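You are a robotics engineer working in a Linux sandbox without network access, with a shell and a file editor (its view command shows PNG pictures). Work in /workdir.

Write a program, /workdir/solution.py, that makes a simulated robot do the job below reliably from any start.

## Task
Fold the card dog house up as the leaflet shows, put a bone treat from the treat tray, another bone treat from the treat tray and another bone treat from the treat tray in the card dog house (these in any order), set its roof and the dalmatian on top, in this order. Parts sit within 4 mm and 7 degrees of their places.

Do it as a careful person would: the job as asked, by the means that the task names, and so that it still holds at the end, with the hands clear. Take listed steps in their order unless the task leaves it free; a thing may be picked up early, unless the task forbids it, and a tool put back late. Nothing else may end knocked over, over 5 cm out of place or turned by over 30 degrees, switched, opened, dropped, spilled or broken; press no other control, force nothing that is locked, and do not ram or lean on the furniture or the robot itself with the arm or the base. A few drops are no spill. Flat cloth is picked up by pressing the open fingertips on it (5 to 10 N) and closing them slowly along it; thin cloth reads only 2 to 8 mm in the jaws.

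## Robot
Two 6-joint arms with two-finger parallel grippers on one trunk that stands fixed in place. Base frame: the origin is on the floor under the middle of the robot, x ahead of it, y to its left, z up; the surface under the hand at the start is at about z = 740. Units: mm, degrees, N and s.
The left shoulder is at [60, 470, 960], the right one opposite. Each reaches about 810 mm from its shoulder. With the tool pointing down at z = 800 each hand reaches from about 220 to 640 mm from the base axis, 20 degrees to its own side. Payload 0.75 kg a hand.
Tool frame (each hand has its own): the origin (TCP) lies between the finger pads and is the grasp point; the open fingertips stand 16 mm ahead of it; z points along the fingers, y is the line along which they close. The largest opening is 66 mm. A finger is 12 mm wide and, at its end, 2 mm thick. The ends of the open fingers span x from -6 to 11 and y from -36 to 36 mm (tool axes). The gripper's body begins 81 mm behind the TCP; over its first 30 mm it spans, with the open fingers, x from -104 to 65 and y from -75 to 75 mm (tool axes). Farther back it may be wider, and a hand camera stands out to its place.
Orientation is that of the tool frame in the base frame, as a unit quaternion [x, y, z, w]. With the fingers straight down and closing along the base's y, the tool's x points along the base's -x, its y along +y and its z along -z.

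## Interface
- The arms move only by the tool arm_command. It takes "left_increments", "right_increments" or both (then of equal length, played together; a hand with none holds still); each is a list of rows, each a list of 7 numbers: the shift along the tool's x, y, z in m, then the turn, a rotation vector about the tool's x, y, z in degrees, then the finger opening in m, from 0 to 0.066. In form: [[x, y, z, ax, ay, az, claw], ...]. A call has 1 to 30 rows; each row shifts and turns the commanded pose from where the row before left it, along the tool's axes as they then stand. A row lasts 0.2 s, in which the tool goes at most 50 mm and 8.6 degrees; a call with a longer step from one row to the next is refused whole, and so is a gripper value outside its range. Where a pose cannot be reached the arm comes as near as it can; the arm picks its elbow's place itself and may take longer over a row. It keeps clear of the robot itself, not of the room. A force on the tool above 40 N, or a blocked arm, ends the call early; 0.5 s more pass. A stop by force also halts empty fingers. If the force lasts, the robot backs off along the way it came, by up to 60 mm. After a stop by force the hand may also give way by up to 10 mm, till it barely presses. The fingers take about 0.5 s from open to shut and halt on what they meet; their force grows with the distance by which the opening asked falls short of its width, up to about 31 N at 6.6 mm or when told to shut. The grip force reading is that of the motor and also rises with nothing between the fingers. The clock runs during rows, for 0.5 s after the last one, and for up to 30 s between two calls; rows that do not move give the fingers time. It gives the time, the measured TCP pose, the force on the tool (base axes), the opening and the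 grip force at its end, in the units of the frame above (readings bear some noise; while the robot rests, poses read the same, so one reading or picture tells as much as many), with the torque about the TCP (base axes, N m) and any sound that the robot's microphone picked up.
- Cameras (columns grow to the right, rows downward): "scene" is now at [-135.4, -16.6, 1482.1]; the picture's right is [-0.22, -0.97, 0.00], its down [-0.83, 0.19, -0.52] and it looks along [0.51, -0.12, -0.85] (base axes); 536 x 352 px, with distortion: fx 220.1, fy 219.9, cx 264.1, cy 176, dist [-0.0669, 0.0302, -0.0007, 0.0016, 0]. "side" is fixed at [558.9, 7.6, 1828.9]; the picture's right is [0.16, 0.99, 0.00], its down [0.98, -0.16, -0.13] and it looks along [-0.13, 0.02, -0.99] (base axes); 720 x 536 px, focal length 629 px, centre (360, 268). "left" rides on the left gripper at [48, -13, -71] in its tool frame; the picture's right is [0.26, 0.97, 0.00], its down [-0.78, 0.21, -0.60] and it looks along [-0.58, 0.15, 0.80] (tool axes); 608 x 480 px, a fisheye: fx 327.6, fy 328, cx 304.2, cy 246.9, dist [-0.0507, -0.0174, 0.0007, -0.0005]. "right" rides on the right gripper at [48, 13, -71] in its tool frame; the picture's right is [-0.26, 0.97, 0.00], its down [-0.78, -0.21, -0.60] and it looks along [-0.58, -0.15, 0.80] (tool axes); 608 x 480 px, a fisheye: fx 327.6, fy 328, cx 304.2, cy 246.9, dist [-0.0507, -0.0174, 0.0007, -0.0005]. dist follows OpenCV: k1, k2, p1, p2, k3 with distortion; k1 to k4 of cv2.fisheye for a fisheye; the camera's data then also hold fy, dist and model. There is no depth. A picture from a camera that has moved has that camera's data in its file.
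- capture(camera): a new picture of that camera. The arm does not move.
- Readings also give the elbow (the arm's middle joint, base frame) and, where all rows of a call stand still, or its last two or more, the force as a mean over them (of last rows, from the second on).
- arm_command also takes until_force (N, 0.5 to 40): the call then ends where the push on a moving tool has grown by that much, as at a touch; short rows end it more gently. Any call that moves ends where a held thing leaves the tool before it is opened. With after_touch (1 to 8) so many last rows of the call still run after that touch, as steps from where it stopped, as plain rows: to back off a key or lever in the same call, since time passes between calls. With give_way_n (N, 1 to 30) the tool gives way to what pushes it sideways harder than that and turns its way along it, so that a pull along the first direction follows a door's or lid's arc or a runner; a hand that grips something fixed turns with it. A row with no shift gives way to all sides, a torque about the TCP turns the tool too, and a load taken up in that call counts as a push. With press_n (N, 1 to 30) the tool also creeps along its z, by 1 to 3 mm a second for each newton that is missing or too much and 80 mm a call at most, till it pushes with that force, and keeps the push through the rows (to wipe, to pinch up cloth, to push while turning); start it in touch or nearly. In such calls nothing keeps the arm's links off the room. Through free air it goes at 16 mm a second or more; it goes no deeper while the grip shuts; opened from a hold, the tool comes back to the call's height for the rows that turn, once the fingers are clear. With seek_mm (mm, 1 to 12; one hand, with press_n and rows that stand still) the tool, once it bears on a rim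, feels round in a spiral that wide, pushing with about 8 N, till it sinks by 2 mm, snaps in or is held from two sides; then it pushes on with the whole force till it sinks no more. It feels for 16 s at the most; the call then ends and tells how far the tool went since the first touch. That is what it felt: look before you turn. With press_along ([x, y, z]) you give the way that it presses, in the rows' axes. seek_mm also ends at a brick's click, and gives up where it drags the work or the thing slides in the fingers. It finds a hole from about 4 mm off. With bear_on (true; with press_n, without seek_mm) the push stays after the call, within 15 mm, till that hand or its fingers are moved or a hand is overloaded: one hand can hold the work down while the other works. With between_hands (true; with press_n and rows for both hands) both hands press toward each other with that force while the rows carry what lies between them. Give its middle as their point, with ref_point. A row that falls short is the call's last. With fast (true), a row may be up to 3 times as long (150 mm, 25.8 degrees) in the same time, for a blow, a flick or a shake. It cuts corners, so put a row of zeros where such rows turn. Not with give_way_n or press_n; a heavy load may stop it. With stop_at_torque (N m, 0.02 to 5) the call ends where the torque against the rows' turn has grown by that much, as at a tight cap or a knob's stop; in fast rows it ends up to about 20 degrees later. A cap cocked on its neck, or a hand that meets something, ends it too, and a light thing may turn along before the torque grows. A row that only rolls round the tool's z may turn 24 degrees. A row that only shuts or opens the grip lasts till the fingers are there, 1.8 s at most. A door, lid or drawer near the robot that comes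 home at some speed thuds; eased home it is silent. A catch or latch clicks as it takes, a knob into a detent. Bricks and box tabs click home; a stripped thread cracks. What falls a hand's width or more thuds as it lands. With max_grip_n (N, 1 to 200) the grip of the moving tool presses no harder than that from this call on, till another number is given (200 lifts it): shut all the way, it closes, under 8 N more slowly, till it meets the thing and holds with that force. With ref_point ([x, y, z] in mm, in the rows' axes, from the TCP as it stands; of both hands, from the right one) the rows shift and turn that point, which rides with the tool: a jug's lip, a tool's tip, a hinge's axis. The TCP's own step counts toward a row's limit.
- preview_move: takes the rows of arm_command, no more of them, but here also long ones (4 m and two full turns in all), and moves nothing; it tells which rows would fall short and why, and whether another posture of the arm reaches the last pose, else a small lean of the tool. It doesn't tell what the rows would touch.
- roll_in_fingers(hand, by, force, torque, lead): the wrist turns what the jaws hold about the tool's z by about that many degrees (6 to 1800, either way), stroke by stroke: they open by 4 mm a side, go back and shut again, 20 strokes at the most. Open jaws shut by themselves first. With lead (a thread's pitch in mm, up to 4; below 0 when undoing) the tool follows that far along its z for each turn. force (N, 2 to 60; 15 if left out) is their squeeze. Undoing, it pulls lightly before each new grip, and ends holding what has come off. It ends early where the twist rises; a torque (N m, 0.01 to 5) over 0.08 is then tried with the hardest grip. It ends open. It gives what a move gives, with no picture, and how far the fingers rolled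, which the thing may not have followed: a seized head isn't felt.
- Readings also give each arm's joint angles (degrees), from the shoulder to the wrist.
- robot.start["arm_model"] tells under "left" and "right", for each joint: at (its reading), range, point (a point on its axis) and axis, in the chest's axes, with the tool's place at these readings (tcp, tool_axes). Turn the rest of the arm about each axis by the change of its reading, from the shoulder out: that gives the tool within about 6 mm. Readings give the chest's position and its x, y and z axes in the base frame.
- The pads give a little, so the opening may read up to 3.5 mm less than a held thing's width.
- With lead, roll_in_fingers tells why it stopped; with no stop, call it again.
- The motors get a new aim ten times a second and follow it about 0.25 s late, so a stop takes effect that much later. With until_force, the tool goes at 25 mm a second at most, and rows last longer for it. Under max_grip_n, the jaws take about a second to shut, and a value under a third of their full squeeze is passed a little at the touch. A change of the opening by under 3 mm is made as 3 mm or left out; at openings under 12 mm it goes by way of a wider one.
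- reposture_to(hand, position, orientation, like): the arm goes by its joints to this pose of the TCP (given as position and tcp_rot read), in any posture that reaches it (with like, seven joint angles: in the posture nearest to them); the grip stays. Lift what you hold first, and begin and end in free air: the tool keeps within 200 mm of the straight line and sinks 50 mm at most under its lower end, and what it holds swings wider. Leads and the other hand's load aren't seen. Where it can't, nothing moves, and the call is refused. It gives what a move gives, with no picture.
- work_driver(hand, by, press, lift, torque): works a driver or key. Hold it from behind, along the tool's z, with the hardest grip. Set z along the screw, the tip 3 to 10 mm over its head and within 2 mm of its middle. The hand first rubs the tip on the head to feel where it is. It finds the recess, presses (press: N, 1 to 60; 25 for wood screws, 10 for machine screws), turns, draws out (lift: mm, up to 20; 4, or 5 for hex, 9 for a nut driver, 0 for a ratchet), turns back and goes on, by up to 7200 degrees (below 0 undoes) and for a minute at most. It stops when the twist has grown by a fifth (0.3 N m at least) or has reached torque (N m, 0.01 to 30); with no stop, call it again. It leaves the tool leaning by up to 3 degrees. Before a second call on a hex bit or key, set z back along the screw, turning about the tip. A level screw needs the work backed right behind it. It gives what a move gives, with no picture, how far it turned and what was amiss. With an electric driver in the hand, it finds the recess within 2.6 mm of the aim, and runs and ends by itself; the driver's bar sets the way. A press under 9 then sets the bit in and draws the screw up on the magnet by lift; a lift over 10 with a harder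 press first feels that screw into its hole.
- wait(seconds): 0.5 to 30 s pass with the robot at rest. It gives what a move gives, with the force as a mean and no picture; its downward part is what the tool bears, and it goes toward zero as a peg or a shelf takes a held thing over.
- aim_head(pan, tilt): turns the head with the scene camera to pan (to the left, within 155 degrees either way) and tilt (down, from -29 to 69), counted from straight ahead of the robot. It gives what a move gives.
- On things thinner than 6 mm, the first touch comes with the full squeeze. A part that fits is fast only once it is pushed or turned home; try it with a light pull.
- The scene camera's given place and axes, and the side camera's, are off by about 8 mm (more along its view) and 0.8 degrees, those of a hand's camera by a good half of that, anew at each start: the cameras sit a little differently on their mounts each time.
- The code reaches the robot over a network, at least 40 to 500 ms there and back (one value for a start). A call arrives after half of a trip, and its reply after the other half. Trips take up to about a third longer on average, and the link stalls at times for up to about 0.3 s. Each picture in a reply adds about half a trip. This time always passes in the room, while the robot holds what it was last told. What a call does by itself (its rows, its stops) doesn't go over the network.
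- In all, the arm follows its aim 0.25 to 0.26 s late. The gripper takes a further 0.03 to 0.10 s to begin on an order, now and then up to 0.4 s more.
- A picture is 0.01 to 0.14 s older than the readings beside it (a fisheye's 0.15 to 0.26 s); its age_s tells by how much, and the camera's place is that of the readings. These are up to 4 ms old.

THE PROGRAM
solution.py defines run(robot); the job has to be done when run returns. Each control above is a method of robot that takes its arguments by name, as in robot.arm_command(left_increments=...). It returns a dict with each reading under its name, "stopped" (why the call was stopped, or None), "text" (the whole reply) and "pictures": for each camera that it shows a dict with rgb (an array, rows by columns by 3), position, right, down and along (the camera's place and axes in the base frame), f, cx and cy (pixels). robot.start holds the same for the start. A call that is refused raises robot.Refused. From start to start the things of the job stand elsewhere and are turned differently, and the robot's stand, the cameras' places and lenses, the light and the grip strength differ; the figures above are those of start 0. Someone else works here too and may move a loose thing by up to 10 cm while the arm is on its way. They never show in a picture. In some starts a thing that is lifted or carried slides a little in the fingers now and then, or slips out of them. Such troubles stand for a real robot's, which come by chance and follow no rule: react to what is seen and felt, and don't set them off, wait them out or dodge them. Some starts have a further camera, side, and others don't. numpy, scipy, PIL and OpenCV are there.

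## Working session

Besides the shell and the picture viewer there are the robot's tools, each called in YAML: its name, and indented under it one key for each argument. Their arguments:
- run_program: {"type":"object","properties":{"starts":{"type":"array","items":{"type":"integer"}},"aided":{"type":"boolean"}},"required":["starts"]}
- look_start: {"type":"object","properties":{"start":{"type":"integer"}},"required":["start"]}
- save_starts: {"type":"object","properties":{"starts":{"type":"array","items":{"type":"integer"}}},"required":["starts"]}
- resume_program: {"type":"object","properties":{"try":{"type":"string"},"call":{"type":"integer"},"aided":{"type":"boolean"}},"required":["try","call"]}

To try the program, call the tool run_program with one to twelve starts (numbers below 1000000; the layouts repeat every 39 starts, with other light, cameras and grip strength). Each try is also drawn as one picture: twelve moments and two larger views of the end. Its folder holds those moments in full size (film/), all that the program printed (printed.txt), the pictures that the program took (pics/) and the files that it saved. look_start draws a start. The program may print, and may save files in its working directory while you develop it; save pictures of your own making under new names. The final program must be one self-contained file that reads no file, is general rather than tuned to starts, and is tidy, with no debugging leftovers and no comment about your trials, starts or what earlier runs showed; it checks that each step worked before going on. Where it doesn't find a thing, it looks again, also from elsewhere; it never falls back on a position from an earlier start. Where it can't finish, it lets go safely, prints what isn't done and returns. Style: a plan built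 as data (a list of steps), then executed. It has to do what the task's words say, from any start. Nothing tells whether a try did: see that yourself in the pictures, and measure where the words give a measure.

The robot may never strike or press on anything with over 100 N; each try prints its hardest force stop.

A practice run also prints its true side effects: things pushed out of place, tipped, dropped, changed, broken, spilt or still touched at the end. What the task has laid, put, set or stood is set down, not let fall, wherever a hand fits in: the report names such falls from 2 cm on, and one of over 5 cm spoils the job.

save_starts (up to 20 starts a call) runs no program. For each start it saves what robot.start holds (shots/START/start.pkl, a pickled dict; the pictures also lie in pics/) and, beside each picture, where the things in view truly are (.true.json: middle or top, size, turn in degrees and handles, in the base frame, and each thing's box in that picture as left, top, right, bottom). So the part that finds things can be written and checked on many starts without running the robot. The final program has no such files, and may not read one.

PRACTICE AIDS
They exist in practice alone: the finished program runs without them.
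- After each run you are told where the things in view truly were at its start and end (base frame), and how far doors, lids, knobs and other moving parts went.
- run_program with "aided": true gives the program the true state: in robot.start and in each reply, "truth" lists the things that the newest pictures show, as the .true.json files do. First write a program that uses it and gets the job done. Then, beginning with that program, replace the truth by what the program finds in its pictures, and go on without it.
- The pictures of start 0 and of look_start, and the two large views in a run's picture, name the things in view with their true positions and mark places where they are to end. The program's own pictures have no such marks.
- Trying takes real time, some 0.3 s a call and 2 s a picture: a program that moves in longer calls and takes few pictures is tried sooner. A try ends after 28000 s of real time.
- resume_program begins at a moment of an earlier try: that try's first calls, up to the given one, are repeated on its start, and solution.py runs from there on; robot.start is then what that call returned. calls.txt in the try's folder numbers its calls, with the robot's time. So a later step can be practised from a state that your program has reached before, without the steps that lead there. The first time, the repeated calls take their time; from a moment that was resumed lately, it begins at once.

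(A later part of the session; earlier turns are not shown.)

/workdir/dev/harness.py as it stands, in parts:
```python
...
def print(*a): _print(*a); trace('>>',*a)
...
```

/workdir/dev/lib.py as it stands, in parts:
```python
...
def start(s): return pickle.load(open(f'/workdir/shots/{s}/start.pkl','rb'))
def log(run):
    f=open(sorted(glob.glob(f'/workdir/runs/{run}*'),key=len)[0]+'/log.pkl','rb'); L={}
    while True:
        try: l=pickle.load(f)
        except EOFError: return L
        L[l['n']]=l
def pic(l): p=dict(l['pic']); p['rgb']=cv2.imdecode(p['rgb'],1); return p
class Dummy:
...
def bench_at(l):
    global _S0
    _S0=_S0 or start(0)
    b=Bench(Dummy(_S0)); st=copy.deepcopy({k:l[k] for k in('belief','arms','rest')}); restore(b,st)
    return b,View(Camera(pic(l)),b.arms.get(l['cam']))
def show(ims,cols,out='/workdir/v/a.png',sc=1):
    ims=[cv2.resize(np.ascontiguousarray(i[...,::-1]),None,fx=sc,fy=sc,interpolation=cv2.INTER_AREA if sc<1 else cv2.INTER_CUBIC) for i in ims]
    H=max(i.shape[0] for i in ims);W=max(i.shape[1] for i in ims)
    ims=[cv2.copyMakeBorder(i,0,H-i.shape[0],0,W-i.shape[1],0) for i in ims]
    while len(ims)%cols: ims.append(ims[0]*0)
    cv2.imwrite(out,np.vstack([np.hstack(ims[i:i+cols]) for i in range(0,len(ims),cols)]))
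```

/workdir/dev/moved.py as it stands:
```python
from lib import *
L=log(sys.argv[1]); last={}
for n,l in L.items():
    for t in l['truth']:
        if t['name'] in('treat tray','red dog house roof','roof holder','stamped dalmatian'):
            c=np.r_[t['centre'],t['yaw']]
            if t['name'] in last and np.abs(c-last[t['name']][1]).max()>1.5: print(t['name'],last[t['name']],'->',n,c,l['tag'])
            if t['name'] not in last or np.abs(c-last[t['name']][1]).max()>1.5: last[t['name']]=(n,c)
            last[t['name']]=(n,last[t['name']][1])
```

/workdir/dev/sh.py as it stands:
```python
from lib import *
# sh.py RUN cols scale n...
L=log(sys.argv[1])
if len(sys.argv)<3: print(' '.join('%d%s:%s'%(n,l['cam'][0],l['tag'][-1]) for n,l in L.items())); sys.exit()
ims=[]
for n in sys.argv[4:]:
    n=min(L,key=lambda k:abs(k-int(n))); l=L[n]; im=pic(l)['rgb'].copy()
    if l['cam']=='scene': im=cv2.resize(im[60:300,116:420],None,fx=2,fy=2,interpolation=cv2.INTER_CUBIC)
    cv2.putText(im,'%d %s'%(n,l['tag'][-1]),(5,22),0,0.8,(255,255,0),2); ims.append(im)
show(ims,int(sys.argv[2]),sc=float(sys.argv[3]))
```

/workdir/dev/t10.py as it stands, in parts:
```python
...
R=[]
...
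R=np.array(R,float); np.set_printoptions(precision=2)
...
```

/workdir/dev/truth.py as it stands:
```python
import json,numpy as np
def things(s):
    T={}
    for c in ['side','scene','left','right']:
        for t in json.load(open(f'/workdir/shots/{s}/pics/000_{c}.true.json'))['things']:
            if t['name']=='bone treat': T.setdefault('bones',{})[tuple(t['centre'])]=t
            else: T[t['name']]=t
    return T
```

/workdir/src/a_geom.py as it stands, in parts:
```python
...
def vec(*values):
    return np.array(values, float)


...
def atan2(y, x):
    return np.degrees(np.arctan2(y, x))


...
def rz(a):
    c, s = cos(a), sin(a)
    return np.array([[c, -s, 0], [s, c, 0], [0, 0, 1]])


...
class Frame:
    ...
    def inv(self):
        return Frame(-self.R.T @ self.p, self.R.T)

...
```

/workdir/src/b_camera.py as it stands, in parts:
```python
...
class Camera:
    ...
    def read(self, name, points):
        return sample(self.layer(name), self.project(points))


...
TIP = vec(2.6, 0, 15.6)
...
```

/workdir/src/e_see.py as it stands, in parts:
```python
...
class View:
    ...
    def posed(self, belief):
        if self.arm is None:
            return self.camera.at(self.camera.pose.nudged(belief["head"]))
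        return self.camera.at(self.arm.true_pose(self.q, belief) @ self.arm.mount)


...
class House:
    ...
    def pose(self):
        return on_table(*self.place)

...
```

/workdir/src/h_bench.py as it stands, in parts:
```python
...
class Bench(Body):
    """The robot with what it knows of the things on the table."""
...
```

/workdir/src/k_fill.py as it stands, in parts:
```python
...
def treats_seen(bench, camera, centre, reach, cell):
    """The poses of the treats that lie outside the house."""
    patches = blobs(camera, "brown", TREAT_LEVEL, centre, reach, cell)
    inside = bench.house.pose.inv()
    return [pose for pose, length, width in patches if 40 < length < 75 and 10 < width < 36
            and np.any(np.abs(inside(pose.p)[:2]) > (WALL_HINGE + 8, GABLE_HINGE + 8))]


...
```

```bash
cd /workdir; for s in 49 51 55 58; do echo == $s; awk '/MARK s12/,/MARK end/' runs/040_start$s/trace.txt | grep -v 'roof True' | sed 's/  */ /g; s/\. / /g; s/\.\]/]/g; s/spot //; s/dog True //'| cut -c1-120 ; done
```

```text
== 49
MARK s12 492
 #499 r q1.00 rel [ 52.8 316.5 62.7] [ 0.1 0.2 83.2] true [ 48 318 63] yaw 84 tilt 1
 #505 took right 1.4
 #514 l q0.74 rel [ 0.7 0.2 198.2] [ 0.4 1.3 -0.1] true [ -1 2 198] yaw 0 tilt 2
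 #517 l q0.74 rel [ -0.6 1.6 182.7] [-0.1 0.4 -0.7] true [ -2 3 183] yaw 0 tilt 1
 #525 l q0.79 rel [ 0.6 -0.9 155.2] [-1.2 0 -1.1] true [ 0 0 156] yaw -1 tilt 1
 #525 lowered (0, 0) True [-0.6 0 0.5] lag [0.6 1.1 2.7]
 #528 l q1.00 rel [ -2.8 -2.4 155.5] [ 0.2 -4.8 0.3] true [ -4 -1 156] yaw -1 tilt 5
 #536 took right 1.4
 #541 l q0.79 rel [ 2.3 -0.3 195.5] [-0.6 0 -0.8] true [ 1 2 196] yaw 0 tilt 1
 #544 l q0.79 rel [ 2.2 -0.5 184.2] [-0.8 0.1 -0.8] true [ 1 2 185] yaw 0 tilt 1
 #552 l q0.79 rel [ -0.1 -2.6 155.2] [-1.1 0.1 -0.9] true [ -1 -1 156] yaw 0 tilt 1
 #552 lowered (0, 0) True [-1 -0.1 0.4] lag [1.4 1 2.7]
 #555 l q1.00 rel [ -3.3 -3.4 155.5] [ 0.1 -4.9 -0.1] true [ -4 -1 156] yaw 0 tilt 5
 #561 took right 1.4
 #566 l q0.74 rel [ 0.5 -2.1 194.4] [-0.7 0.2 -0.9] true [ 0 0 195] yaw -1 tilt 1
 #569 l q0.74 rel [ 1.9 -3.1 185 ] [-1.1 0 -1 ] true [ 1 -1 186] yaw -1 tilt 1
 #577 l q0.68 rel [ 1.6 -3.7 155.4] [-0.8 -0.3 -0.9] true [ 0 -2 156] yaw 0 tilt 0
 #577 lowered (0, 0) True [-0.6 -0.1 0.4] lag [-0.9 0.6 3 ]
 #580 l q1.00 rel [ 1.7 -4.6 155.8] [-0.4 -0.9 -0.9] true [ 0 -2 156] yaw 0 tilt 0
STEP 12 set the dalmatian on top True calls 580 clock None real 156
>> All steps are done.
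MARK end 583
== 51
MARK s12 477
 #484 r q0.89 rel [-25.8 258.4 63.5] [ -0.1 -0.1 103.8] true [-24 258 63] yaw 104 tilt 1
 #493 took right 1.6
 #501 l q0.79 rel [ -0.3 -0.1 197.7] [ 0.4 -0 1 ] true [ 1 0 197] yaw 0 tilt 1
 #504 l q0.79 rel [ 0.5 -1.8 184.9] [-0.9 0.5 1 ] true [ 1 -1 184] yaw 0 tilt 2
 #511 l q0.79 rel [ -3 -1.9 165.6] [-1.5 0.4 0.5] true [ -2 -1 166] yaw 0 tilt 1
 #511 lowered (0, 0) False [-2.2 0.4 10 ] lag [2.6 1.6 6.9]
 #514 l q0.79 rel [ -2.2 -1.1 195.9] [-1.1 0.1 0.8] true [ -2 -1 196] yaw 0 tilt 1
 #517 l q0.74 rel [ -2.1 -2 190.5] [-1.2 0.3 0.8] true [ -2 -1 190] yaw 0 tilt 1
 #523 l q0.74 rel [ -1.1 -2.5 155.2] [-0.6 0 1.1] true [ 0 -2 156] yaw 0 tilt 1
 #523 lowered (0, 0) True [-0.4 0.5 0 ] lag [0.7 1.7 1.9]
 #526 l q1.00 rel [ -5.1 -3.9 155.8] [-0.2 -4.9 1.8] true [ -3 -2 156] yaw 0 tilt 5
 #535 took right 1.6
 #540 l q0.74 rel [ -0.7 -2.7 194.3] [-0.8 -0.2 0.9] true [ -0 -1 194] yaw -1 tilt 1
 #543 l q0.74 rel [ -0.9 -3.1 183.1] [-0.6 0.3 0.9] true [ -1 -2 183] yaw -1 tilt 1
 #551 l q0.74 rel [ -1.3 -3.6 156 ] [-1 0.4 1 ] true [ 0 -1 156] yaw 0 tilt 1
 #551 lowered (0, 0) True [-0.2 0.5 0.5] lag [1.1 1 3.1]
 #554 l q1.00 rel [ -5.2 -5.5 156.2] [-0.4 -5.1 0.4] true [ -4 -2 156] yaw 0 tilt 5
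 #560 took right 1.6
 #565 l q0.74 rel [ 0.2 -3.1 193.1] [-0.5 0.2 1 ] true [ 2 -1 193] yaw 0 tilt 1
 #568 l q0.74 rel [ 0 -5.7 191.2] [-1.2 -0 1.1] true [ 1 -3 191] yaw 0 tilt 1
 #575 l q0.74 rel [ -1.3 -6.3 165.5] [-1.4 0.9 1.1] true [ 0 -4 166] yaw 0 tilt 1
 #575 lowered (0, 0) False [-0.2 -2.2 10.2] lag [0.5 2.5 6.9]
 #578 l q0.74 rel [ -2.3 -4.2 197.2] [-1.1 0.1 1.4] true [ -1 -2 198] yaw 1 tilt 1
 #581 l q0.74 rel [ -2.4 -4.5 185.5] [-1.1 -0.2 0.8] true [ -1 -2 185] yaw 0 tilt 1
 #589 l q0.68 rel [ -2.4 -4.7 155.5] [-0.8 0.3 0.8] true [ 0 -3 156] yaw 0 tilt 1
 #589 lowered (0, 0) True [-0.9 0.4 0.2] lag [1.8 0.9 2.9]
 #592 l q1.00 rel [ -5.5 -5.8 155.8] [-0.5 -5.1 0.7] true [ -3 -3 156] yaw 0 tilt 5
 #599 took right 1.6
 #604 l q0.74 rel [ -2.3 -5.2 194.9] [-0.5 0.6 0.7] true [ -1 -1 195] yaw -1 tilt 1
 #607 l q0.74 rel [ -0.4 -6.1 185.6] [-0.3 -0.4 1.2] true [ 1 -2 186] yaw 0 tilt 0
 #615 l q0.74 rel [ -3 -7.4 155.5] [-0.6 0.3 0.9] true [ 0 -2 156] yaw 0 tilt 1
 #615 lowered (0, 0) True [-0.6 0.2 0.2] lag [1.6 1.1 2.4]
>> Trying to set the dalmatian on top: the dalmatian doesn't stay upright
 #626 l q1.00 rel [-10.3 -4.4 154.7] [ 0.8 -5 0.3] true [ -3 -3 156] yaw 0 tilt 5
 #636 took right 1.6
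 #641 l q0.68 rel [ -6.8 -1.9 195.5] [-0.6 0.2 0.3] true [ 0 -1 195] yaw 1 tilt 1
 #644 l q0.63 rel [ -4.9 -3.7 182.4] [-0.9 -0.3 0.3] true [ 1 -3 182] yaw 0 tilt 1
 #652 l q0.68 rel [ -6.7 -2.9 155.9] [-1.1 -0.2 -0.1] true [ -1 -2 156] yaw 0 tilt 1
 #652 lowered (0, 0) True [-0.7 1.4 0.3] lag [ 1.4 -0.6 2.4]
 #655 l q1.00 rel [-10.1 -5.4 156.2] [-0.2 -4.9 -0.1] true [ -4 -3 156] yaw 0 tilt 5
 #663 took right 1.6
 #668 l q0.74 rel [ -6 -0.8 194.1] [-0.5 -0.3 0.1] true [ 0 2 194] yaw 0 tilt 0
 #671 l q0.74 rel [ -5.8 -5.9 192.2] [-1.3 0.6 -0 ] true [ 0 -3 192] yaw 0 tilt 1
 #679 l q0.74 rel [ -5.7 -3.7 156 ] [-0.7 -0.1 -0.4] true [ 0 -1 156] yaw 0 tilt 0
 #679 lowered (0, 0) True [-0.2 0.4 0.2] lag [ 0 -0.4 3.1]
 #682 l q1.00 rel [ -5.5 -4.6 156.5] [ 0.3 -0.4 -0.5] true [ 0 -1 156] yaw 0 tilt 0
STEP 12 set the dalmatian on top True calls 682 clock None real 357
>> All steps are done.
MARK end 685
== 55
MARK s12 445
 #452 r q1.00 rel [104.6 356.4 63.9] [ 0.1 0 83.4] true [ 97.3 360.4 63 ] yaw 84 tilt 1
 #460 took right 1.5
 #469 l q0.79 rel [ -0.5 -0.1 202.6] [-0.5 0.6 -0.2] true [ -0.9 3 202 ] yaw 0 tilt 1
 #472 l q0.79 rel [ 0.8 -1.2 185.6] [-1.3 -0.2 -0.6] true [ 0 2 185] yaw 0 tilt 1
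 #480 l q0.79 rel [ 0.6 -2.6 157 ] [-1 0.7 -0.6] true [ 0 1 156] yaw -1 tilt 1
 #480 lowered (0, 0) True [-0 -0.2 0.7] lag [0.3 1.1 2.7]
 #483 l q1.00 rel [ -3 -3.6 157.1] [ 1.5 -4.6 0.4] true [ -4 0.1 156 ] yaw -1 tilt 4
 #492 took right 1.5
 #497 l q0.79 rel [ 1.1 -1.3 197.3] [-0.6 0.5 -0.9] true [ 0.1 2 197 ] yaw -1 tilt 1
 #500 l q0.84 rel [ 2.6 -3.4 186.7] [-0.8 -0.5 -0.6] true [ 2 -0.1 186 ] yaw -1 tilt 1
 #508 l q0.79 rel [ -0.4 -3.7 157.1] [-0.8 -0.1 -0.7] true [ -1 -1 156] yaw -1 tilt 1
 #508 lowered (0, 0) True [-0.8 -0.2 0.6] lag [1.2 0.9 3 ]
 #511 l q1.00 rel [ -3.6 -4.7 157.2] [-0.5 -4.9 -1.4] true [ -4 -0.9 156 ] yaw -1 tilt 5
 #520 took right 1.5
 #525 l q0.79 rel [ 1.6 -1.8 195.9] [-0.3 -0 -0.8] true [ 0 1 195] yaw -1 tilt 0
 #528 l q0.79 rel [ 1.3 -4.2 190.9] [-1 -0.1 -0.8] true [ -0 -1 190] yaw -1 tilt 1
 #534 l q0.79 rel [ 1.2 -3.3 157 ] [-0.8 -0.3 -1 ] true [ -1 0 156] yaw 0 tilt 0
 #534 lowered (0, 0) True [-0.5 -0.3 0.5] lag [-0.2 0.6 2.8]
 #537 l q1.00 rel [ -1.4 -4.2 157.3] [ 0.6 -4.5 -0.1] true [ -4 0.1 156 ] yaw 0 tilt 4
 #545 took right 1.5
 #550 l q0.79 rel [ 2.4 -2.5 194.9] [-0.3 -0.1 -0.6] true [ 0 1 194] yaw -1 tilt 1
 #553 l q0.79 rel [ 1.5 -3.8 187.7] [-0.8 0.3 -0.6] true [ -1 -1 186] yaw -1 tilt 1
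 #561 l q0.79 rel [ 2.4 -3.6 157 ] [-0.7 0.5 -0.6] true [ 0 0 156] yaw -1 tilt 1
 #561 lowered (0, 0) True [0.2 0 0.5] lag [-0.3 0.6 3 ]
>> Trying to set the dalmatian on top: the dalmatian doesn't stay upright
 #572 l q1.00 rel [-11.1 -1.8 155.8] [ 0.8 -4.2 -0.6] true [ -3 -0.9 156 ] yaw -1 tilt 4
 #582 took right 1.5
 #587 l q0.79 rel [ -7.2 1.6 195.4] [-0.7 0.5 0.1] true [ 0 1 195] yaw -1 tilt 1
 #590 l q0.74 rel [ -7.2 0.9 186.1] [-0.6 -0.5 -0.1] true [ 0 0 185] yaw -1 tilt 1
 #598 l q0.79 rel [ -7.1 -0.3 156.8] [-1 -0.2 -0.1] true [ -0 -1 156] yaw 0 tilt 0
 #598 lowered (0, 0) True [-0.3 -0 0.5] lag [-0.1 0.1 2.9]
 #601 l q1.00 rel [ -7.4 -0.8 156.6] [-0.7 -0.7 0.4] true [ -1 -2 156] yaw 0 tilt 0
STEP 12 set the dalmatian on top True calls 601 clock None real 269
>> All steps are done.
MARK end 604
== 58
MARK s12 520
 #527 r q1.00 rel [ -27.4 -369.1 63.6] [ 0.3 0.1 -89.3] true [ -33.9 -370 63 ] yaw -91 tilt 1
 #533 took right 1.7
 #540 l q0.84 rel [ -1.5 0.7 204.2] [ 1.1 -1.4 1.3] true [ 1 -1 203] yaw -1 tilt 1
 #543 l q0.84 rel [ -3.4 -0.7 186.7] [ 1 -0.1 1.3] true [ -1.1 -2 185 ] yaw -1 tilt 1
 #550 l q0.74 rel [ -2.7 0.1 157 ] [1.2 0.2 0.9] true [ -1 -1 156] yaw -1 tilt 1
 #550 lowered (0, 0) True [-0.2 -0.3 0.2] lag [-0 0 2.6]
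 #553 l q1.00 rel [ -6.8 0.7 157.2] [ 2 -4.5 -0.6] true [ -3 0.1 156 ] yaw -1 tilt 5
 #559 took right 1.7
 #564 l q0.68 rel [ -1.2 -0.8 196.8] [ 0.7 -0.2 1.1] true [ 1.9 -2.1 196 ] yaw -1 tilt 1
 #567 l q0.74 rel [ -2.1 -1.3 180.8] [ 0.6 -0.2 1 ] true [ 1.9 -3.1 180 ] yaw -1 tilt 1
 #575 l q0.68 rel [ -2.6 1.5 157.2] [ 1.2 -0 1.1] true [ 1 -0 156] yaw -1 tilt 1
 #575 lowered (0, 0) True [0.3 0.5 0.5] lag [0.3 1.4 3 ]
 #578 l q1.00 rel [ -3 2.2 157.2] [ 1 -0.7 1.1] true [ 0 1 156] yaw 0 tilt 0
STEP 12 set the dalmatian on top True calls 578 clock None real 101
>> All steps are done.
MARK end 581
```

```bash
cd /workdir/dev; python3 sh.py 040_start52 | tr ' ' '\n' | awk -F'[lrs]:' '$1>215' | tr '\n' ' '; python3 moved.py 040_start52 | cut -c1-150; python3 moved.py 040_start57 | cut -c1-150;  python3 sh.py 040_start52 3 0.7 7 29 228 314 338 347; sed -n 330,346p ../runs/040_start52/calls.txt | tr '\n' ';'
```

```text
216s:survey 218r:look 220r:look 226l:look 228l:look 238s:survey 240r:look 242r:look 249l:look 251l:look 260s:survey 262r:look 264r:look 271l:look 273l:look 281l:lift_wall 291l:look 293l:look 304s:survey 306r:look 314s:survey 316r:look 318r:look 324l:look 326l:look 333l:lift_wall 350s:survey 352s:survey 356s:survey 358s:survey 362s:survey 364s:survey red dog house roof (10, array([ 403., -289.,  793.,   56.])) -> 18 [ 409. -288.  792.   53.] ['present', 'bring', 'survey']
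red dog house roof (69, array([ 409., -288.,  792.,   53.])) -> 78 [ 437. -288.  792.   38.] ['present', 'bring', 'survey']
treat tray (67, array([ 433.,  263.,  746., -150.])) -> 78 [ 404.  279.  746. -164.] ['present', 'bring', 'survey']
treat tray (105, array([ 404.,  279.,  746., -164.])) -> 115 [ 430.  283.  746. -151.] ['present', 'bring', 'survey']
treat tray (160, array([ 430.,  283.,  746., -151.])) -> 170 [ 404.  292.  746. -163.] ['present', 'bring', 'survey']
treat tray (216, array([ 404.,  292.,  746., -163.])) -> 238 [ 405.  290.  746. -162.] ['present', 'bring', 'survey']
treat tray (304, array([ 405.,  290.,  746., -162.])) -> 314 [ 427.  292.  746. -151.] ['present', 'bring', 'survey']
red dog house roof (424, array([ 401., -202.,  792.,   82.])) -> 435 [328.  19. 883.   0.] ['carry_out', 'carry_out', 'put_roof']
red dog house roof (436, array([328.,  19., 883.,   0.])) -> 438 [326.  20. 849.   0.] ['carry_out', 'carry_out', 'put_roof']
red dog house roof (439, array([326.,  20., 849.,   0.])) -> 446 [323.  20. 825.   1.] ['carry_out', 'carry_out', 'put_roof']
stamped dalmatian (454, array([ 281., -192.,  804., -121.])) -> 468 [323.  20. 938.   1.] ['<genexpr>', 'lower_dog', 'see_top']
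stamped dalmatian (469, array([323.,  20., 938.,   1.])) -> 471 [322.  21. 927.   0.] ['<genexpr>', 'lower_dog', 'see_top']
red dog house roof (472, array([323.,  20., 825.,   1.])) -> 480 [324.  22. 825.   1.] ['<genexpr>', 'lower_dog', 'see_top']
stamped dalmatian (472, array([322.,  21., 927.,   0.])) -> 480 [324.  21. 897.   0.] ['<genexpr>', 'lower_dog', 'see_top']
330 627.4 s arm_command;331 634.0 s arm_command;332 635.8 s arm_command;333 635.8 s capture;334 642.5 s arm_command;335 649.1 s arm_command;336 651.5 s arm_command;337 654.0 s arm_command;338 655.4 s arm_command;339 657.1 s arm_command;340 658.5 s arm_command;341 660.2 s arm_command;342 662.0 s arm_command;343 663.2 s arm_command;344 664.5 s arm_command;345 666.3 s arm_command;346 667.5 s arm_command;
```

View /workdir/v/a.png

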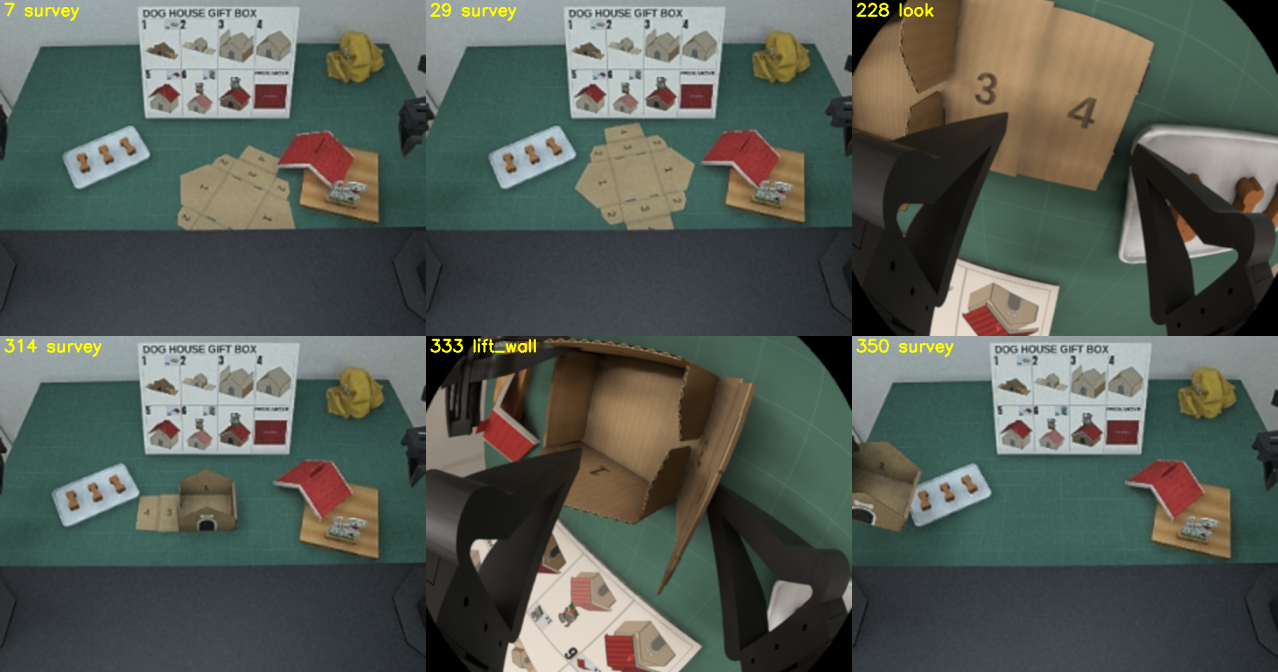

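```bash
cd /workdir/dev; ls ../runs/040_start52/film; python3 - <<'E'
from lib import *
L=log('040_start52')
for n in (314,324,326,333,350):
    l=L[n]; b,v=bench_at(l)
    print(n,b.house.place,[(t['name'][15:],t.get('now')) for t in l['truth'] if 'now' in t and abs(t['now']-90)>2],[(t['centre'],t['yaw'],t['tilt']) for t in l['truth'] if t['name']=='card dog house'])
    for h,a in b.arms.items(): print('   ',h,b.house.pose.inv()(a.pose(TIP)),a.force,a.width,a.trim)
E
```

```text
00_0s.png
01_33s.png
02_65s.png
03_128s.png
04_185s.png
05_246s.png
06_383s.png
07_475s.png
08_536s.png
09_642s.png
10_685s.png
11_709s.png
314 [363.6  -4.5  90.8] [('left inner wall', 0.0), ('left wall top', 0.6), ('left front ear', 84.1), ('left outer wall', 0.8)] [([370.0, -7.0, 741.0], -90.0, 0)]
    left [405.4 114.  245.3] [ 1.7 -1.3 -0.3] 50.0 [ 0.3 -0.2 -0.2 -0.7  0.9  0.2]
    right [-391.9  118.8  253.6] [ 3.1  2.1 -0.2] 40.0 [ 0.2  0.2 -0.7 -0.3  0.9  0.2]
324 [359.   -4.3  89.8] [('right inner wall', 87.3), ('left front ear', 84.1), ('left back ear', 92.4)] [([364.0, -8.0, 743.0], -91.0, 2)]
    left [153.8   0.3 146.2] [-1.9  4.   0.1] 60.1 [ 0.  -0.   0.1 -0.4  0.5  0.2]
    right [-27.7  58.1  55.9] [ 1.4  2.5 15.7] 0.7 [ 0.   0.4  0.1  0.3  0.8 -0.4]
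326 [353.1  -3.2  87.2] [('left inner wall', 0.0), ('left wall top', 0.6), ('left outer wall', 0.7), ('right inner wall', 87.3), ('left back ear', 92.4)] [([364.0, -8.0, 743.0], -91.0, 2)]
    left [155.5  -0.5  22.8] [0.2 0.1 2.5] 60.1 [ 0.1  0.6 -0.2 -0.4  0.6  0.2]
    right [-31.   51.4  56.1] [ 0.1  2.4 15.1] 0.7 [ 0.   0.4  0.1  0.3  0.8 -0.4]
333 [353.7  -3.4  89. ] [('left inner wall', 5.6), ('left wall top', 6.6), ('right inner wall', 87.3), ('left outer wall', 59.1), ('left back ear', 92.4)] [([364.0, -9.0, 741.0], -91.0, 0)]
    left [86.3 -0.8 87.6] [-2.9  4.2  1.3] 60.1 [ 0.1  0.8 -0.1 -0.1  0.7 -0.2]
    right [-30.3  52.9  55.8] [-0.2  1.5 18. ] 0.7 [ 0.   0.4  0.1  0.3  0.8 -0.4]
350 [353.7  -3.4  89. ] [('left inner wall', 109.1), ('left wall top', 47.1), ('right inner wall', 87.3)] [([258.0, 351.0, 969.0], -91.0, 31)]
    left [400.3 113.4 247.5] [ 2.7 -1.6  1.6] 24.8 [ 0.4  0.1 -0.4 -0.7  1.   0.5]
    right [-396.8  100.5  246.9] [3.1 0.5 1. ] 23.8 [ 0.4 -0.4 -0.2 -0.4  0.9  0.2]
```

View /workdir/runs/040_start52/film.png

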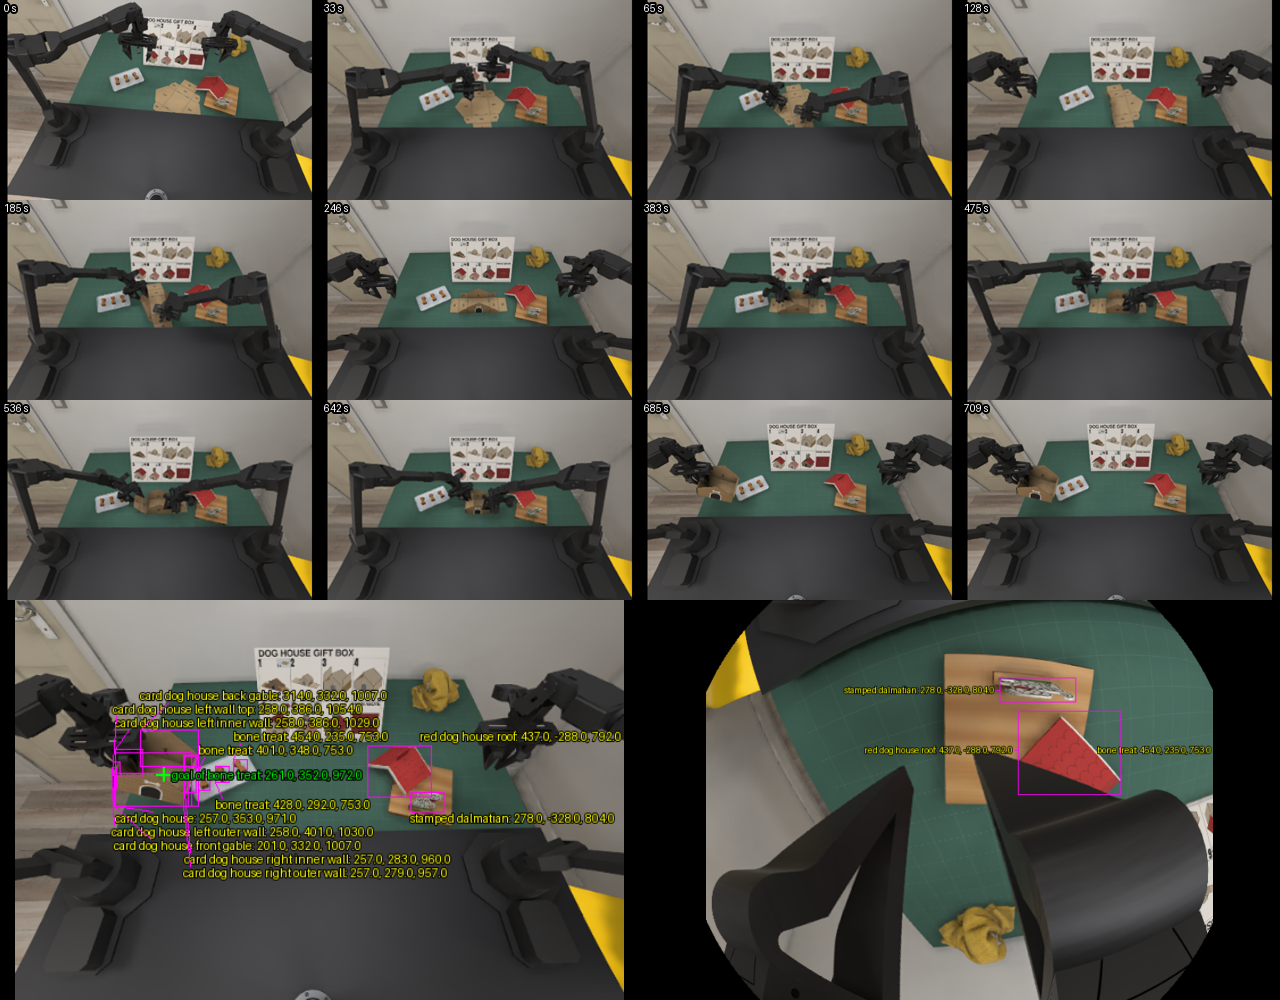

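```bash
cd /workdir; cat > solution.py <<'E'
import cv2,numpy as np
def run(robot):
    s=robot.start
    print({k:s[k] for k in s if k.endswith(('_width','_force','_position'))})
    for c in ('left','right'):
        o=robot.capture(camera=c); cv2.imwrite(c+'_x.png',np.asarray(o['pictures'][c]['rgb'])[...,::-1])
        print([(t['name'][15:],t.get('now'),t['centre'],t['tilt']) for t in o['truth'] if 'card dog' in t['name'] and 'right' not in t['name']])
E
```

```text
(no output)
```

resume_program:
  try: "040_start52"
  call: 338
  aided: true

```text
start 52: the program crashed; ended at 655 s after 1 calls; force stops 2, the hardest at 40 N; side effects: kennel is still touched; kennel front is still touched; kennel left side is still touched; kennel left inner is still touched; picture: runs/042_start52/film.png
truly, at the start (base frame, mm): card dog house middle [290.0, -76.0, 741.0], turned 150.0 degrees; bone treat middle [460.0, 207.0, 753.0], turned -143.0 degrees; card dog house inside top [288.0, -79.0, 742.0], turned 150.0 degrees; bone treat middle [433.0, 263.0, 753.0], turned -150.0 degrees; bone treat middle [406.0, 319.0, 753.0], turned -157.0 degrees; red dog house roof middle [403.0, -289.0, 793.0], turned 56.0 degrees; stamped dalmatian middle [278.0, -328.0, 804.0], turned -106.0 degrees; card dog house left inner wall middle [422.0, -154.0, 741.0], turned to 0.0 degrees (shut 90.0, open 0.0); card dog house left back ear middle [330.0, -192.0, 741.0], turned to 0.0 degrees (shut 90.0, open 0.0); card dog house left wall top middle [398.0, -139.0, 741.0], turned to 0.0 degrees (shut 90.0, open 0.0); card dog house left outer wall middle [374.0, -125.0, 741.0], turned to -0.0 degrees (shut 90.0, open 0.0); roof holder middle [353.0,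 -349.0, 754.0], turned -106.0 degrees; card dog house left front ear middle [411.0, -54.0, 741.0], turned to -0.0 degrees (shut 90.0, open 0.0); card dog house back gable middle [241.0, -160.0, 741.0], turned to 0.0 degrees (shut 90.0, open 0.0); card dog house front gable middle [340.0, 8.0, 741.0], turned to -0.0 degrees (shut 90.0, open 0.0); card dog house right front ear middle [251.0, 40.0, 741.0], turned to 0.0 degrees (shut 90.0, open 0.0)
truly, at the end (base frame, mm): card dog house middle [363.0, -7.0, 741.0], turned -89.0 degrees; bone treat middle [454.0, 235.0, 753.0], turned -144.0 degrees; card dog house inside top [367.0, -7.0, 742.0], turned -89.0 degrees; bone treat middle [428.0, 292.0, 753.0], turned -151.0 degrees; bone treat middle [401.0, 348.0, 753.0], turned -158.0 degrees; red dog house roof middle [437.0, -288.0, 792.0], turned 38.0 degrees; stamped dalmatian middle [278.0, -328.0, 804.0], turned -106.0 degrees; card dog house left outer wall middle [361.0, 64.0, 768.0], turned to 90.5 degrees (shut 90.0, open 0.0); card dog house left inner wall middle [361.0, 52.0, 775.0], turned to 141.1 degrees (shut 90.0, open 0.0); card dog house left back ear middle [393.0, 62.0, 766.0], turned to 90.0 degrees (shut 90.0, open 0.0); card dog house left front ear middle [330.0, 61.0, 766.0], turned to 90.0 degrees (shut 90.0, open 0.0); card dog house left wall top middle [361.0, 63.0, 796.0], turned to 15.2 degrees (shut 90.0, open 0.0); card dog house front gable middle [306.0, -8.0, 783.0], turned to 89.9 degrees (shut 90.0, open 0.0); card dog house right front ear middle [332.0, -76.0, 766.0], turned to 89.5 degrees (shut 90.0, open 0.0); card dog house right wall top middle [363.0, -76.0, 793.0], turned to 91.9 degrees (shut 90.0, open 0.0);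 card dog house right inner wall middle [363.0, -73.0, 768.0], turned to 87.3 degrees (shut 90.0, open 0.0)
truly, parts that move: card dog house left inner wall turns from 90 (shut) to 0 (open) degrees: 0 at the start, 0 to 141.1 on the way, 141.1 at the end; card dog house left back ear turns from 90 (shut) to 0 (open) degrees: 0 at the start, -34.6 to 155.4 on the way, 90 at the end; card dog house left wall top turns from 90 (shut) to 0 (open) degrees: 0 at the start, 0 to 84 on the way, 15.2 at the end; card dog house left outer wall turns from 90 (shut) to 0 (open) degrees: -0 at the start, -0.1 to 90.5 on the way, 90.5 at the end; card dog house left front ear turns from 90 (shut) to 0 (open) degrees: -0 at the start, -35.7 to 141.8 on the way, 90 at the end; card dog house back gable turns from 90 (shut) to 0 (open) degrees: 0 at the start, 0 to 154.6 on the way, 89.1 at the end; card dog house front gable turns from 90 (shut) to 0 (open) degrees: -0 at the start, -0 to 154.8 on the way, 89.9 at the end; card dog house right front ear turns from 90 (shut) to 0 (open) degrees: 0 at the start, -35.7 to 156.9 on the way, 89.5 at the end
{'left_position': [359.5, 48.9, 759.1], 'left_ft_force': [5.0, -11.8, -0.1], 'left_gripper_width': 22.0, 'left_finger_force': 29.9, 'right_position': [307.2, -45.2, 808.9], 'right_ft_force': [0.4, 2.2, 16.7], 'right_gripper_width': 0.7, 'right_finger_force': 33.2}
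Traceback (most recent call last):
  File "solution.py", line 7, in run
    print([(t['name'][15:],t.get('now'),t['centre'],t['tilt']) for t in o['truth'] if 'card dog' in t['name'] and 'right' not in t['name']])
                                        ~^^^^^^^^^^
KeyError: 'centre'
```

```bash
cd /workdir/dev; cat truth.py | head -30; ls ../shots | tr '\n' ' '; python3 - <<'E'
from lib import *
T=things(0)
for k,t in (T.items() if isinstance(T,dict) else enumerate(T)):
    if 'card dog house ' not in str(k): print(k,t)
E
```

```text
import json,numpy as np
def things(s):
    T={}
    for c in ['side','scene','left','right']:
        for t in json.load(open(f'/workdir/shots/{s}/pics/000_{c}.true.json'))['things']:
            if t['name']=='bone treat': T.setdefault('bones',{})[tuple(t['centre'])]=t
            else: T[t['name']]=t
    return T
0 1 10 11 12 13 14 15 16 17 18 19 2 20 21 22 23 24 25 26 27 28 29 3 30 31 32 33 34 35 36 37 38 4 5 6 7 8 9 card dog house {'name': 'card dog house', 'centre': [463.0, 38.0, 741.0], 'size': [141.0, 112.0, 2.0], 'yaw': 120.0, 'tilt': 0, 'foot_top_z': [740.0, 742.0], 'box': [348, 120, 456, 247]}
bones {(433.0, 399.0, 753.0): {'name': 'bone treat', 'centre': [433.0, 399.0, 753.0], 'size': [53.0, 25.0, 17.0], 'yaw': 82.0, 'tilt': 0, 'foot_top_z': [745.0, 762.0], 'box': [595, 140, 623, 173]}, (492.0, 379.0, 753.0): {'name': 'bone treat', 'centre': [492.0, 379.0, 753.0], 'size': [53.0, 25.0, 17.0], 'yaw': 75.0, 'tilt': 0, 'foot_top_z': [745.0, 762.0]}, (551.0, 358.0, 753.0): {'name': 'bone treat', 'centre': [551.0, 358.0, 753.0], 'size': [53.0, 25.0, 17.0], 'yaw': 68.0, 'tilt': 0, 'foot_top_z': [745.0, 762.0]}}
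red dog house roof {'name': 'red dog house roof', 'centre': [518.0, -329.0, 792.0], 'size': [164.0, 127.0, 88.0], 'yaw': -129.0, 'tilt': 7, 'foot_top_z': [740.0, 844.0], 'box': [180, 261, 243, 318]}
stamped dalmatian {'name': 'stamped dalmatian', 'centre': [379.0, -254.0, 804.0], 'size': [70.0, 2.0, 96.0], 'yaw': -85.0, 'tilt': 1, 'foot_top_z': [755.0, 853.0], 'box': [136, 180, 201, 227]}
treat tray {'name': 'treat tray', 'centre': [492.0, 379.0, 746.0], 'size': [130.0, 210.0, 12.0], 'yaw': 75.0, 'tilt': 0, 'foot_top_z': [740.0, 752.0], 'box': [564, 107, 634, 192]}
```

```bash
cd /workdir/dev; cat > t22.py <<'E'
from lib import *
def rect_dist(P,c,yaw,size):
    q=np.abs((P-c[:2])@rz(yaw)[:2,:2])-np.array(size[:2])/2
    return np.linalg.norm(np.maximum(q,0),axis=-1)
X,Y=np.meshgrid(np.arange(290,481,5.),np.arange(-150,220,5.)); P=np.stack([X,Y],-1)
for s in range(39):
    T=things(s); d=T['stamped dalmatian']
    hc=np.array(d['centre'])+rz(d['yaw'])@vec(0,78,0)
    obs=[(np.array(T[k]['centre']),T[k]['yaw'],T[k]['size']) for k in('treat tray','red dog house roof')]+[(hc,d['yaw'],[186,210])]
    b=Bench(Dummy(start(s))); 
    D=np.min([rect_dist(P,*o) for o in obs],0)
    other=[k for k in T if k not in('bones','treat tray','red dog house roof','stamped dalmatian','roof holder') and 'card dog' not in k]
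    out=[]
    for lo in (365,330,300):
        M=np.where((X>=lo)&(X<=420),D,0); i=np.unravel_index(M.argmax(),M.shape); out.append('%3.0f@(%3.0f,%4.0f)'%(M.max(),X[i],Y[i]))
    print(s,T['card dog house']['centre'][:2],' '.join(out),other)
E
python3 t22.py
```

```text
0 [463.0, 38.0] 247@(365,  90) 254@(330,  90) 259@(300,  95) []Traceback (most recent call last):
  File "/workdir/dev/t22.py", line 9, in <module>
    obs=[(np.array(T[k]['centre']),T[k]['yaw'],T[k]['size']) for k in('treat tray','red dog house roof')]+[(hc,d['yaw'],[186,210])]
                   ~^^^
KeyError: 'treat tray'
```

```bash
cd /workdir/dev; python3 - <<'E'
import re
s=open('t22.py').read()
s=s.replace("    hc=","""    B=[np.array(k) for k in T['bones']]
    if 'treat tray' not in T:
        far=max(((a,b) for a in B for b in B),key=lambda p:np.linalg.norm(p[0]-p[1])); v=far[0]-far[1]
        T['treat tray']=dict(centre=(far[0]+far[1])/2,yaw=atan2(v[1],v[0])+90,size=[130,210])
    hc=""").replace("b=Bench(Dummy(start(s))); ","")
s=s.replace("    D=np","    D=np") 
open('t22.py','w').write(s)
E
python3 t22.py
```

```text
0 [463.0, 38.0] 247@(365,  90) 254@(330,  90) 259@(300,  95) []
1 [448.0, -68.0] 187@(365, -40) 200@(330, -45) 215@(300, -50) []
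2 [391.0, -10.0] 238@(370, -20) 242@(335, -15) 247@(300,  -5) []
3 [400.0, -55.0] 231@(420,  -5) 231@(420,  -5) 231@(420,  -5) []
4 [423.0, 74.0] 258@(365,  45) 266@(330,  45) 279@(300,  50) []
5 [404.0, 29.0] 197@(420,  25) 197@(420,  25) 204@(300,  15) []
6 [345.0, 31.0] 221@(365, -10) 228@(330, -10) 237@(300, -10) []
7 [447.0, -9.0] 256@(400, -45) 256@(400, -45) 260@(300, -30) []
8 [439.0, -51.0] 241@(395, -45) 241@(395, -45) 241@(310, -60) []
9 [397.0, 18.0] 242@(365,  55) 257@(330,  55) 270@(300,  50) []
10 [449.0, 29.0] 219@(365, -20) 228@(330, -15) 235@(300,  -5) []
11 [457.0, -97.0] 230@(365, -35) 242@(330, -40) 254@(300, -40) []
12 [416.0, 70.0] 226@(365,  50) 236@(330,  50) 247@(300,  55) []
13 [290.0, -76.0] 168@(365, -20) 183@(330, -15) 198@(300, -10) []
14 [373.0, 110.0] 238@(365,  90) 251@(330,  90) 261@(300,  90) []
15 [304.0, -84.0] 233@(420, -30) 233@(420, -30) 233@(420, -30) []
16 [450.0, -76.0] 232@(365, -55) 239@(335, -55) 242@(310, -50) []
17 [349.0, 1.0] 262@(365,   5) 268@(330,   0) 269@(320,   0) []
18 [452.0, 109.0] 235@(420, 115) 235@(420, 115) 235@(420, 115) []
19 [469.0, -37.0] 194@(365, -35) 206@(330, -45) 218@(300, -55) []
20 [426.0, 144.0] 247@(365, 115) 254@(330, 115) 265@(300, 120) []
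21 [449.0, -22.0] 221@(365, -30) 246@(330, -25) 270@(300, -20) []
22 [373.0, 66.0] 201@(365,  85) 206@(330,  85) 208@(300,  90) []
23 [446.0, 55.0] 253@(420,  20) 253@(420,  20) 253@(420,  20) []
24 [368.0, 122.0] 228@(365,  95) 237@(330,  90) 244@(300,  90) []
25 [439.0, 36.0] 281@(365, -15) 297@(330,  -5) 312@(300,   5) []
26 [487.0, -17.0] 228@(420, -50) 228@(420, -50) 228@(420, -50) []
27 [452.0, 44.0] 221@(365,  15) 231@(330,  10) 239@(300,  10) []
28 [330.0, 157.0] 219@(365, 130) 227@(330, 130) 233@(300, 130) []
29 [373.0, 45.0] 234@(365,  25) 235@(330,  25) 241@(300,  30) []
30 [395.0, -55.0] 234@(365, -90) 250@(330, -90) 266@(300, -80) []
31 [426.0, 81.0] 224@(365,  50) 233@(330,  40) 246@(300,  35) []
32 [484.0, 0.0] 187@(365, -10) 191@(330, -15) 199@(300, -20) []
33 [468.0, -48.0] 221@(365, -10) 227@(330,  -5) 234@(300,   5) []
34 [416.0, 54.0] 210@(420,  45) 210@(420,  45) 210@(420,  45) []
35 [360.0, 113.0] 193@(395,  75) 195@(330,  70) 197@(300,  70) []
36 [497.0, -21.0] 229@(365, -30) 236@(330, -30) 244@(300, -25) []
37 [346.0, -52.0] 226@(365,  15) 235@(330,  10) 244@(300,  10) []
38 [436.0, 31.0] 254@(365, -50) 254@(365, -50) 254@(365, -50) []
```

```bash
cd /workdir; grep -B6 -A6 'limit at 6' runs/040_start56/trace.txt | cut -c1-190 | head -20; cd dev; python3 sh.py 040_start56 | tr ' ' '\n' | awk -F'[lrs]:' '$1>325 && $1<372' | tr '\n' ' '; sed -n 336,352p ../runs/040_start56/calls.txt | tr '\n' ';'; python3 moved.py 040_start56 | cut -c1-150 | head -4
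```

```text
  way ('right', 1, -1, 0) [367.6  -4.2  90.3] [360.  -8. 180.]
 #328 survey [360.4  -2.9 181.1] q0.98 room 214 edge 218 err [1.4 4.1 2.1] 
STEP 7 set the house between the hands and find its door True calls 331 clock None real 27
MARK s8 331
  #334 inside 0.00 [0. 4. 5.] [[7.0, 340.0, 12.0], [-54.0, 351.0, 12.0], [68.0, 331.0, 12.0]]
 #336 survey [360.9  -3.6 361.1] q0.97 room 213 edge 218 err [1.9 3.4 2.1] 
   #347 stopped stopped in row 1 (left hand): the force on the tool passed its limit at 62 N (the readings are from after the stop); the commanded pose is now the measured one
>> Trying to put the first treat in: stopped in row 1 (left hand): the force on the tool passed its limit at 62 N (the readings are from after the stop); the commanded pose is now the measur
 #352 survey [360.9  -2.1 362.5] q0.96 room 213 edge 218 err [1.9 4.9 3.5] 
  #354 inside 0.00 [0. 4. 5.] [[65.0, 355.0, 12.0], [-52.0, 350.0, 12.0], [9.0, 339.0, 12.0]]
 #356 survey [361.4  -3.4 361.7] q0.96 room 213 edge 218 err [2.4 3.6 2.7] 
  #365 took left 13.0
  #377 inside 0.98 [-32.   4.   5.] [[65.0, 356.0, 12.0], [-2.0, -1.0, 9.0], [-52.0, 351.0, 12.0]]
STEP 8 put the first treat in True calls 377 clock None real 57
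328s:survey 331l:look 334l:look 336s:survey 338l:fetch_treat 340l:fetch_treat 352s:survey 354l:look 356s:survey 358l:fetch_treat 360l:fetch_treat 368l:look 336 686.6 s capture;337 690.4 s arm_command;338 690.4 s capture;339 691.9 s arm_command;340 692.0 s capture;341 693.2 s arm_command;342 694.2 s arm_command;343 695.2 s arm_command;344 696.2 s arm_command;345 697.2 s arm_command;346 698.3 s arm_command;347 699.1 s arm_command;348 700.3 s arm_command;349 701.9 s arm_command;350 703.0 s arm_command;351 706.5 s arm_command;352 706.5 s capture;red dog house roof (436, array([ 453., -329.,  792.,  105.])) -> 446 [362. -10. 883. 179.] ['carry_out', 'carry_out', 'put_roof']
red dog house roof (447, array([362., -10., 883., 179.])) -> 449 [362.  -9. 848. 179.] ['carry_out', 'carry_out', 'put_roof']
red dog house roof (450, array([362.,  -9., 848., 179.])) -> 458 [362. -10. 825. 179.] ['carry_out', 'carry_out', 'put_roof']
stamped dalmatian (466, array([ 268., -361.,  804.,  -93.])) -> 478 [361.  -9. 942.  -1.] ['<genexpr>', 'lower_dog', 'see_top']
```

```bash
cd /workdir/dev; python3 - <<'E'
from lib import *
L=log('040_start56'); ims=[]
for n in (338,340,358,360):
    l=L[n]; b,v=bench_at(l); cam=v.posed(b.belief); a=b.arms['left']
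    near=treats_seen(b,cam,(370,340),140,1)
    print(n,'tip',a.pose(TIP),'reading',a.reading(TIP),[(p.p,round(atan2(p.R[1,0],p.R[0,0]))) for p in near],[(t['centre'],t['yaw']) for t in l['truth'] if t['name']=='bone treat'],a.trim)
    ims.append(pic(l)['rgb'])
show(ims,4,sc=.55)
E
```

```text
338 tip [425.9 321.3 880.5] reading [429.2 317.9 881.7] [(array([301.7, 342.6, 753. ]), 90), (array([362.6, 331.9, 753. ]), 83), (array([424.4, 320.7, 753. ]), 77)] [([369.0, 333.0, 753.0], 84.0), ([308.0, 344.0, 753.0], 91.0), ([430.0, 323.0, 753.0], 77.0)] [ 0.2  0.2 -0.6 -0.5  1.   0.3]
340 tip [426.2 318.1 792. ] reading [430.4 315.3 793. ] [(array([301.8, 343. , 753. ]), 89), (array([362.7, 334.2, 753. ]), 81), (array([416. , 333.2, 753. ]), 77)] [([369.0, 333.0, 753.0], 84.0), ([308.0, 344.0, 753.0], 91.0), ([414.0, 348.0, 753.0], 77.0)] [ 0.1  0.4 -0.4 -0.7  0.9  0.6]
358 tip [366.5 334.5 879.2] reading [370.3 330.5 880.1] [(array([418.1, 347.7, 753. ]), 80), (array([301.3, 342.1, 753. ]), 90), (array([362.7, 331.7, 753. ]), 84)] [([425.0, 349.0, 753.0], 80.0), ([308.0, 344.0, 753.0], 91.0), ([369.0, 333.0, 753.0], 84.0)] [-0.  -0.4 -0.4 -0.   1.  -0.5]
360 tip [364.8 330.5 792.3] reading [369.4 327.3 793. ] [(array([300. , 342.6, 753. ]), 89), (array([417.4, 348.4, 753. ]), 80), (array([361.9, 331.3, 753. ]), 84)] [([425.0, 349.0, 753.0], 80.0), ([308.0, 344.0, 753.0], 91.0), ([369.0, 333.0, 753.0], 84.0)] [-0.  -0.1 -0.2  0.1  0.8 -0.5]
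```

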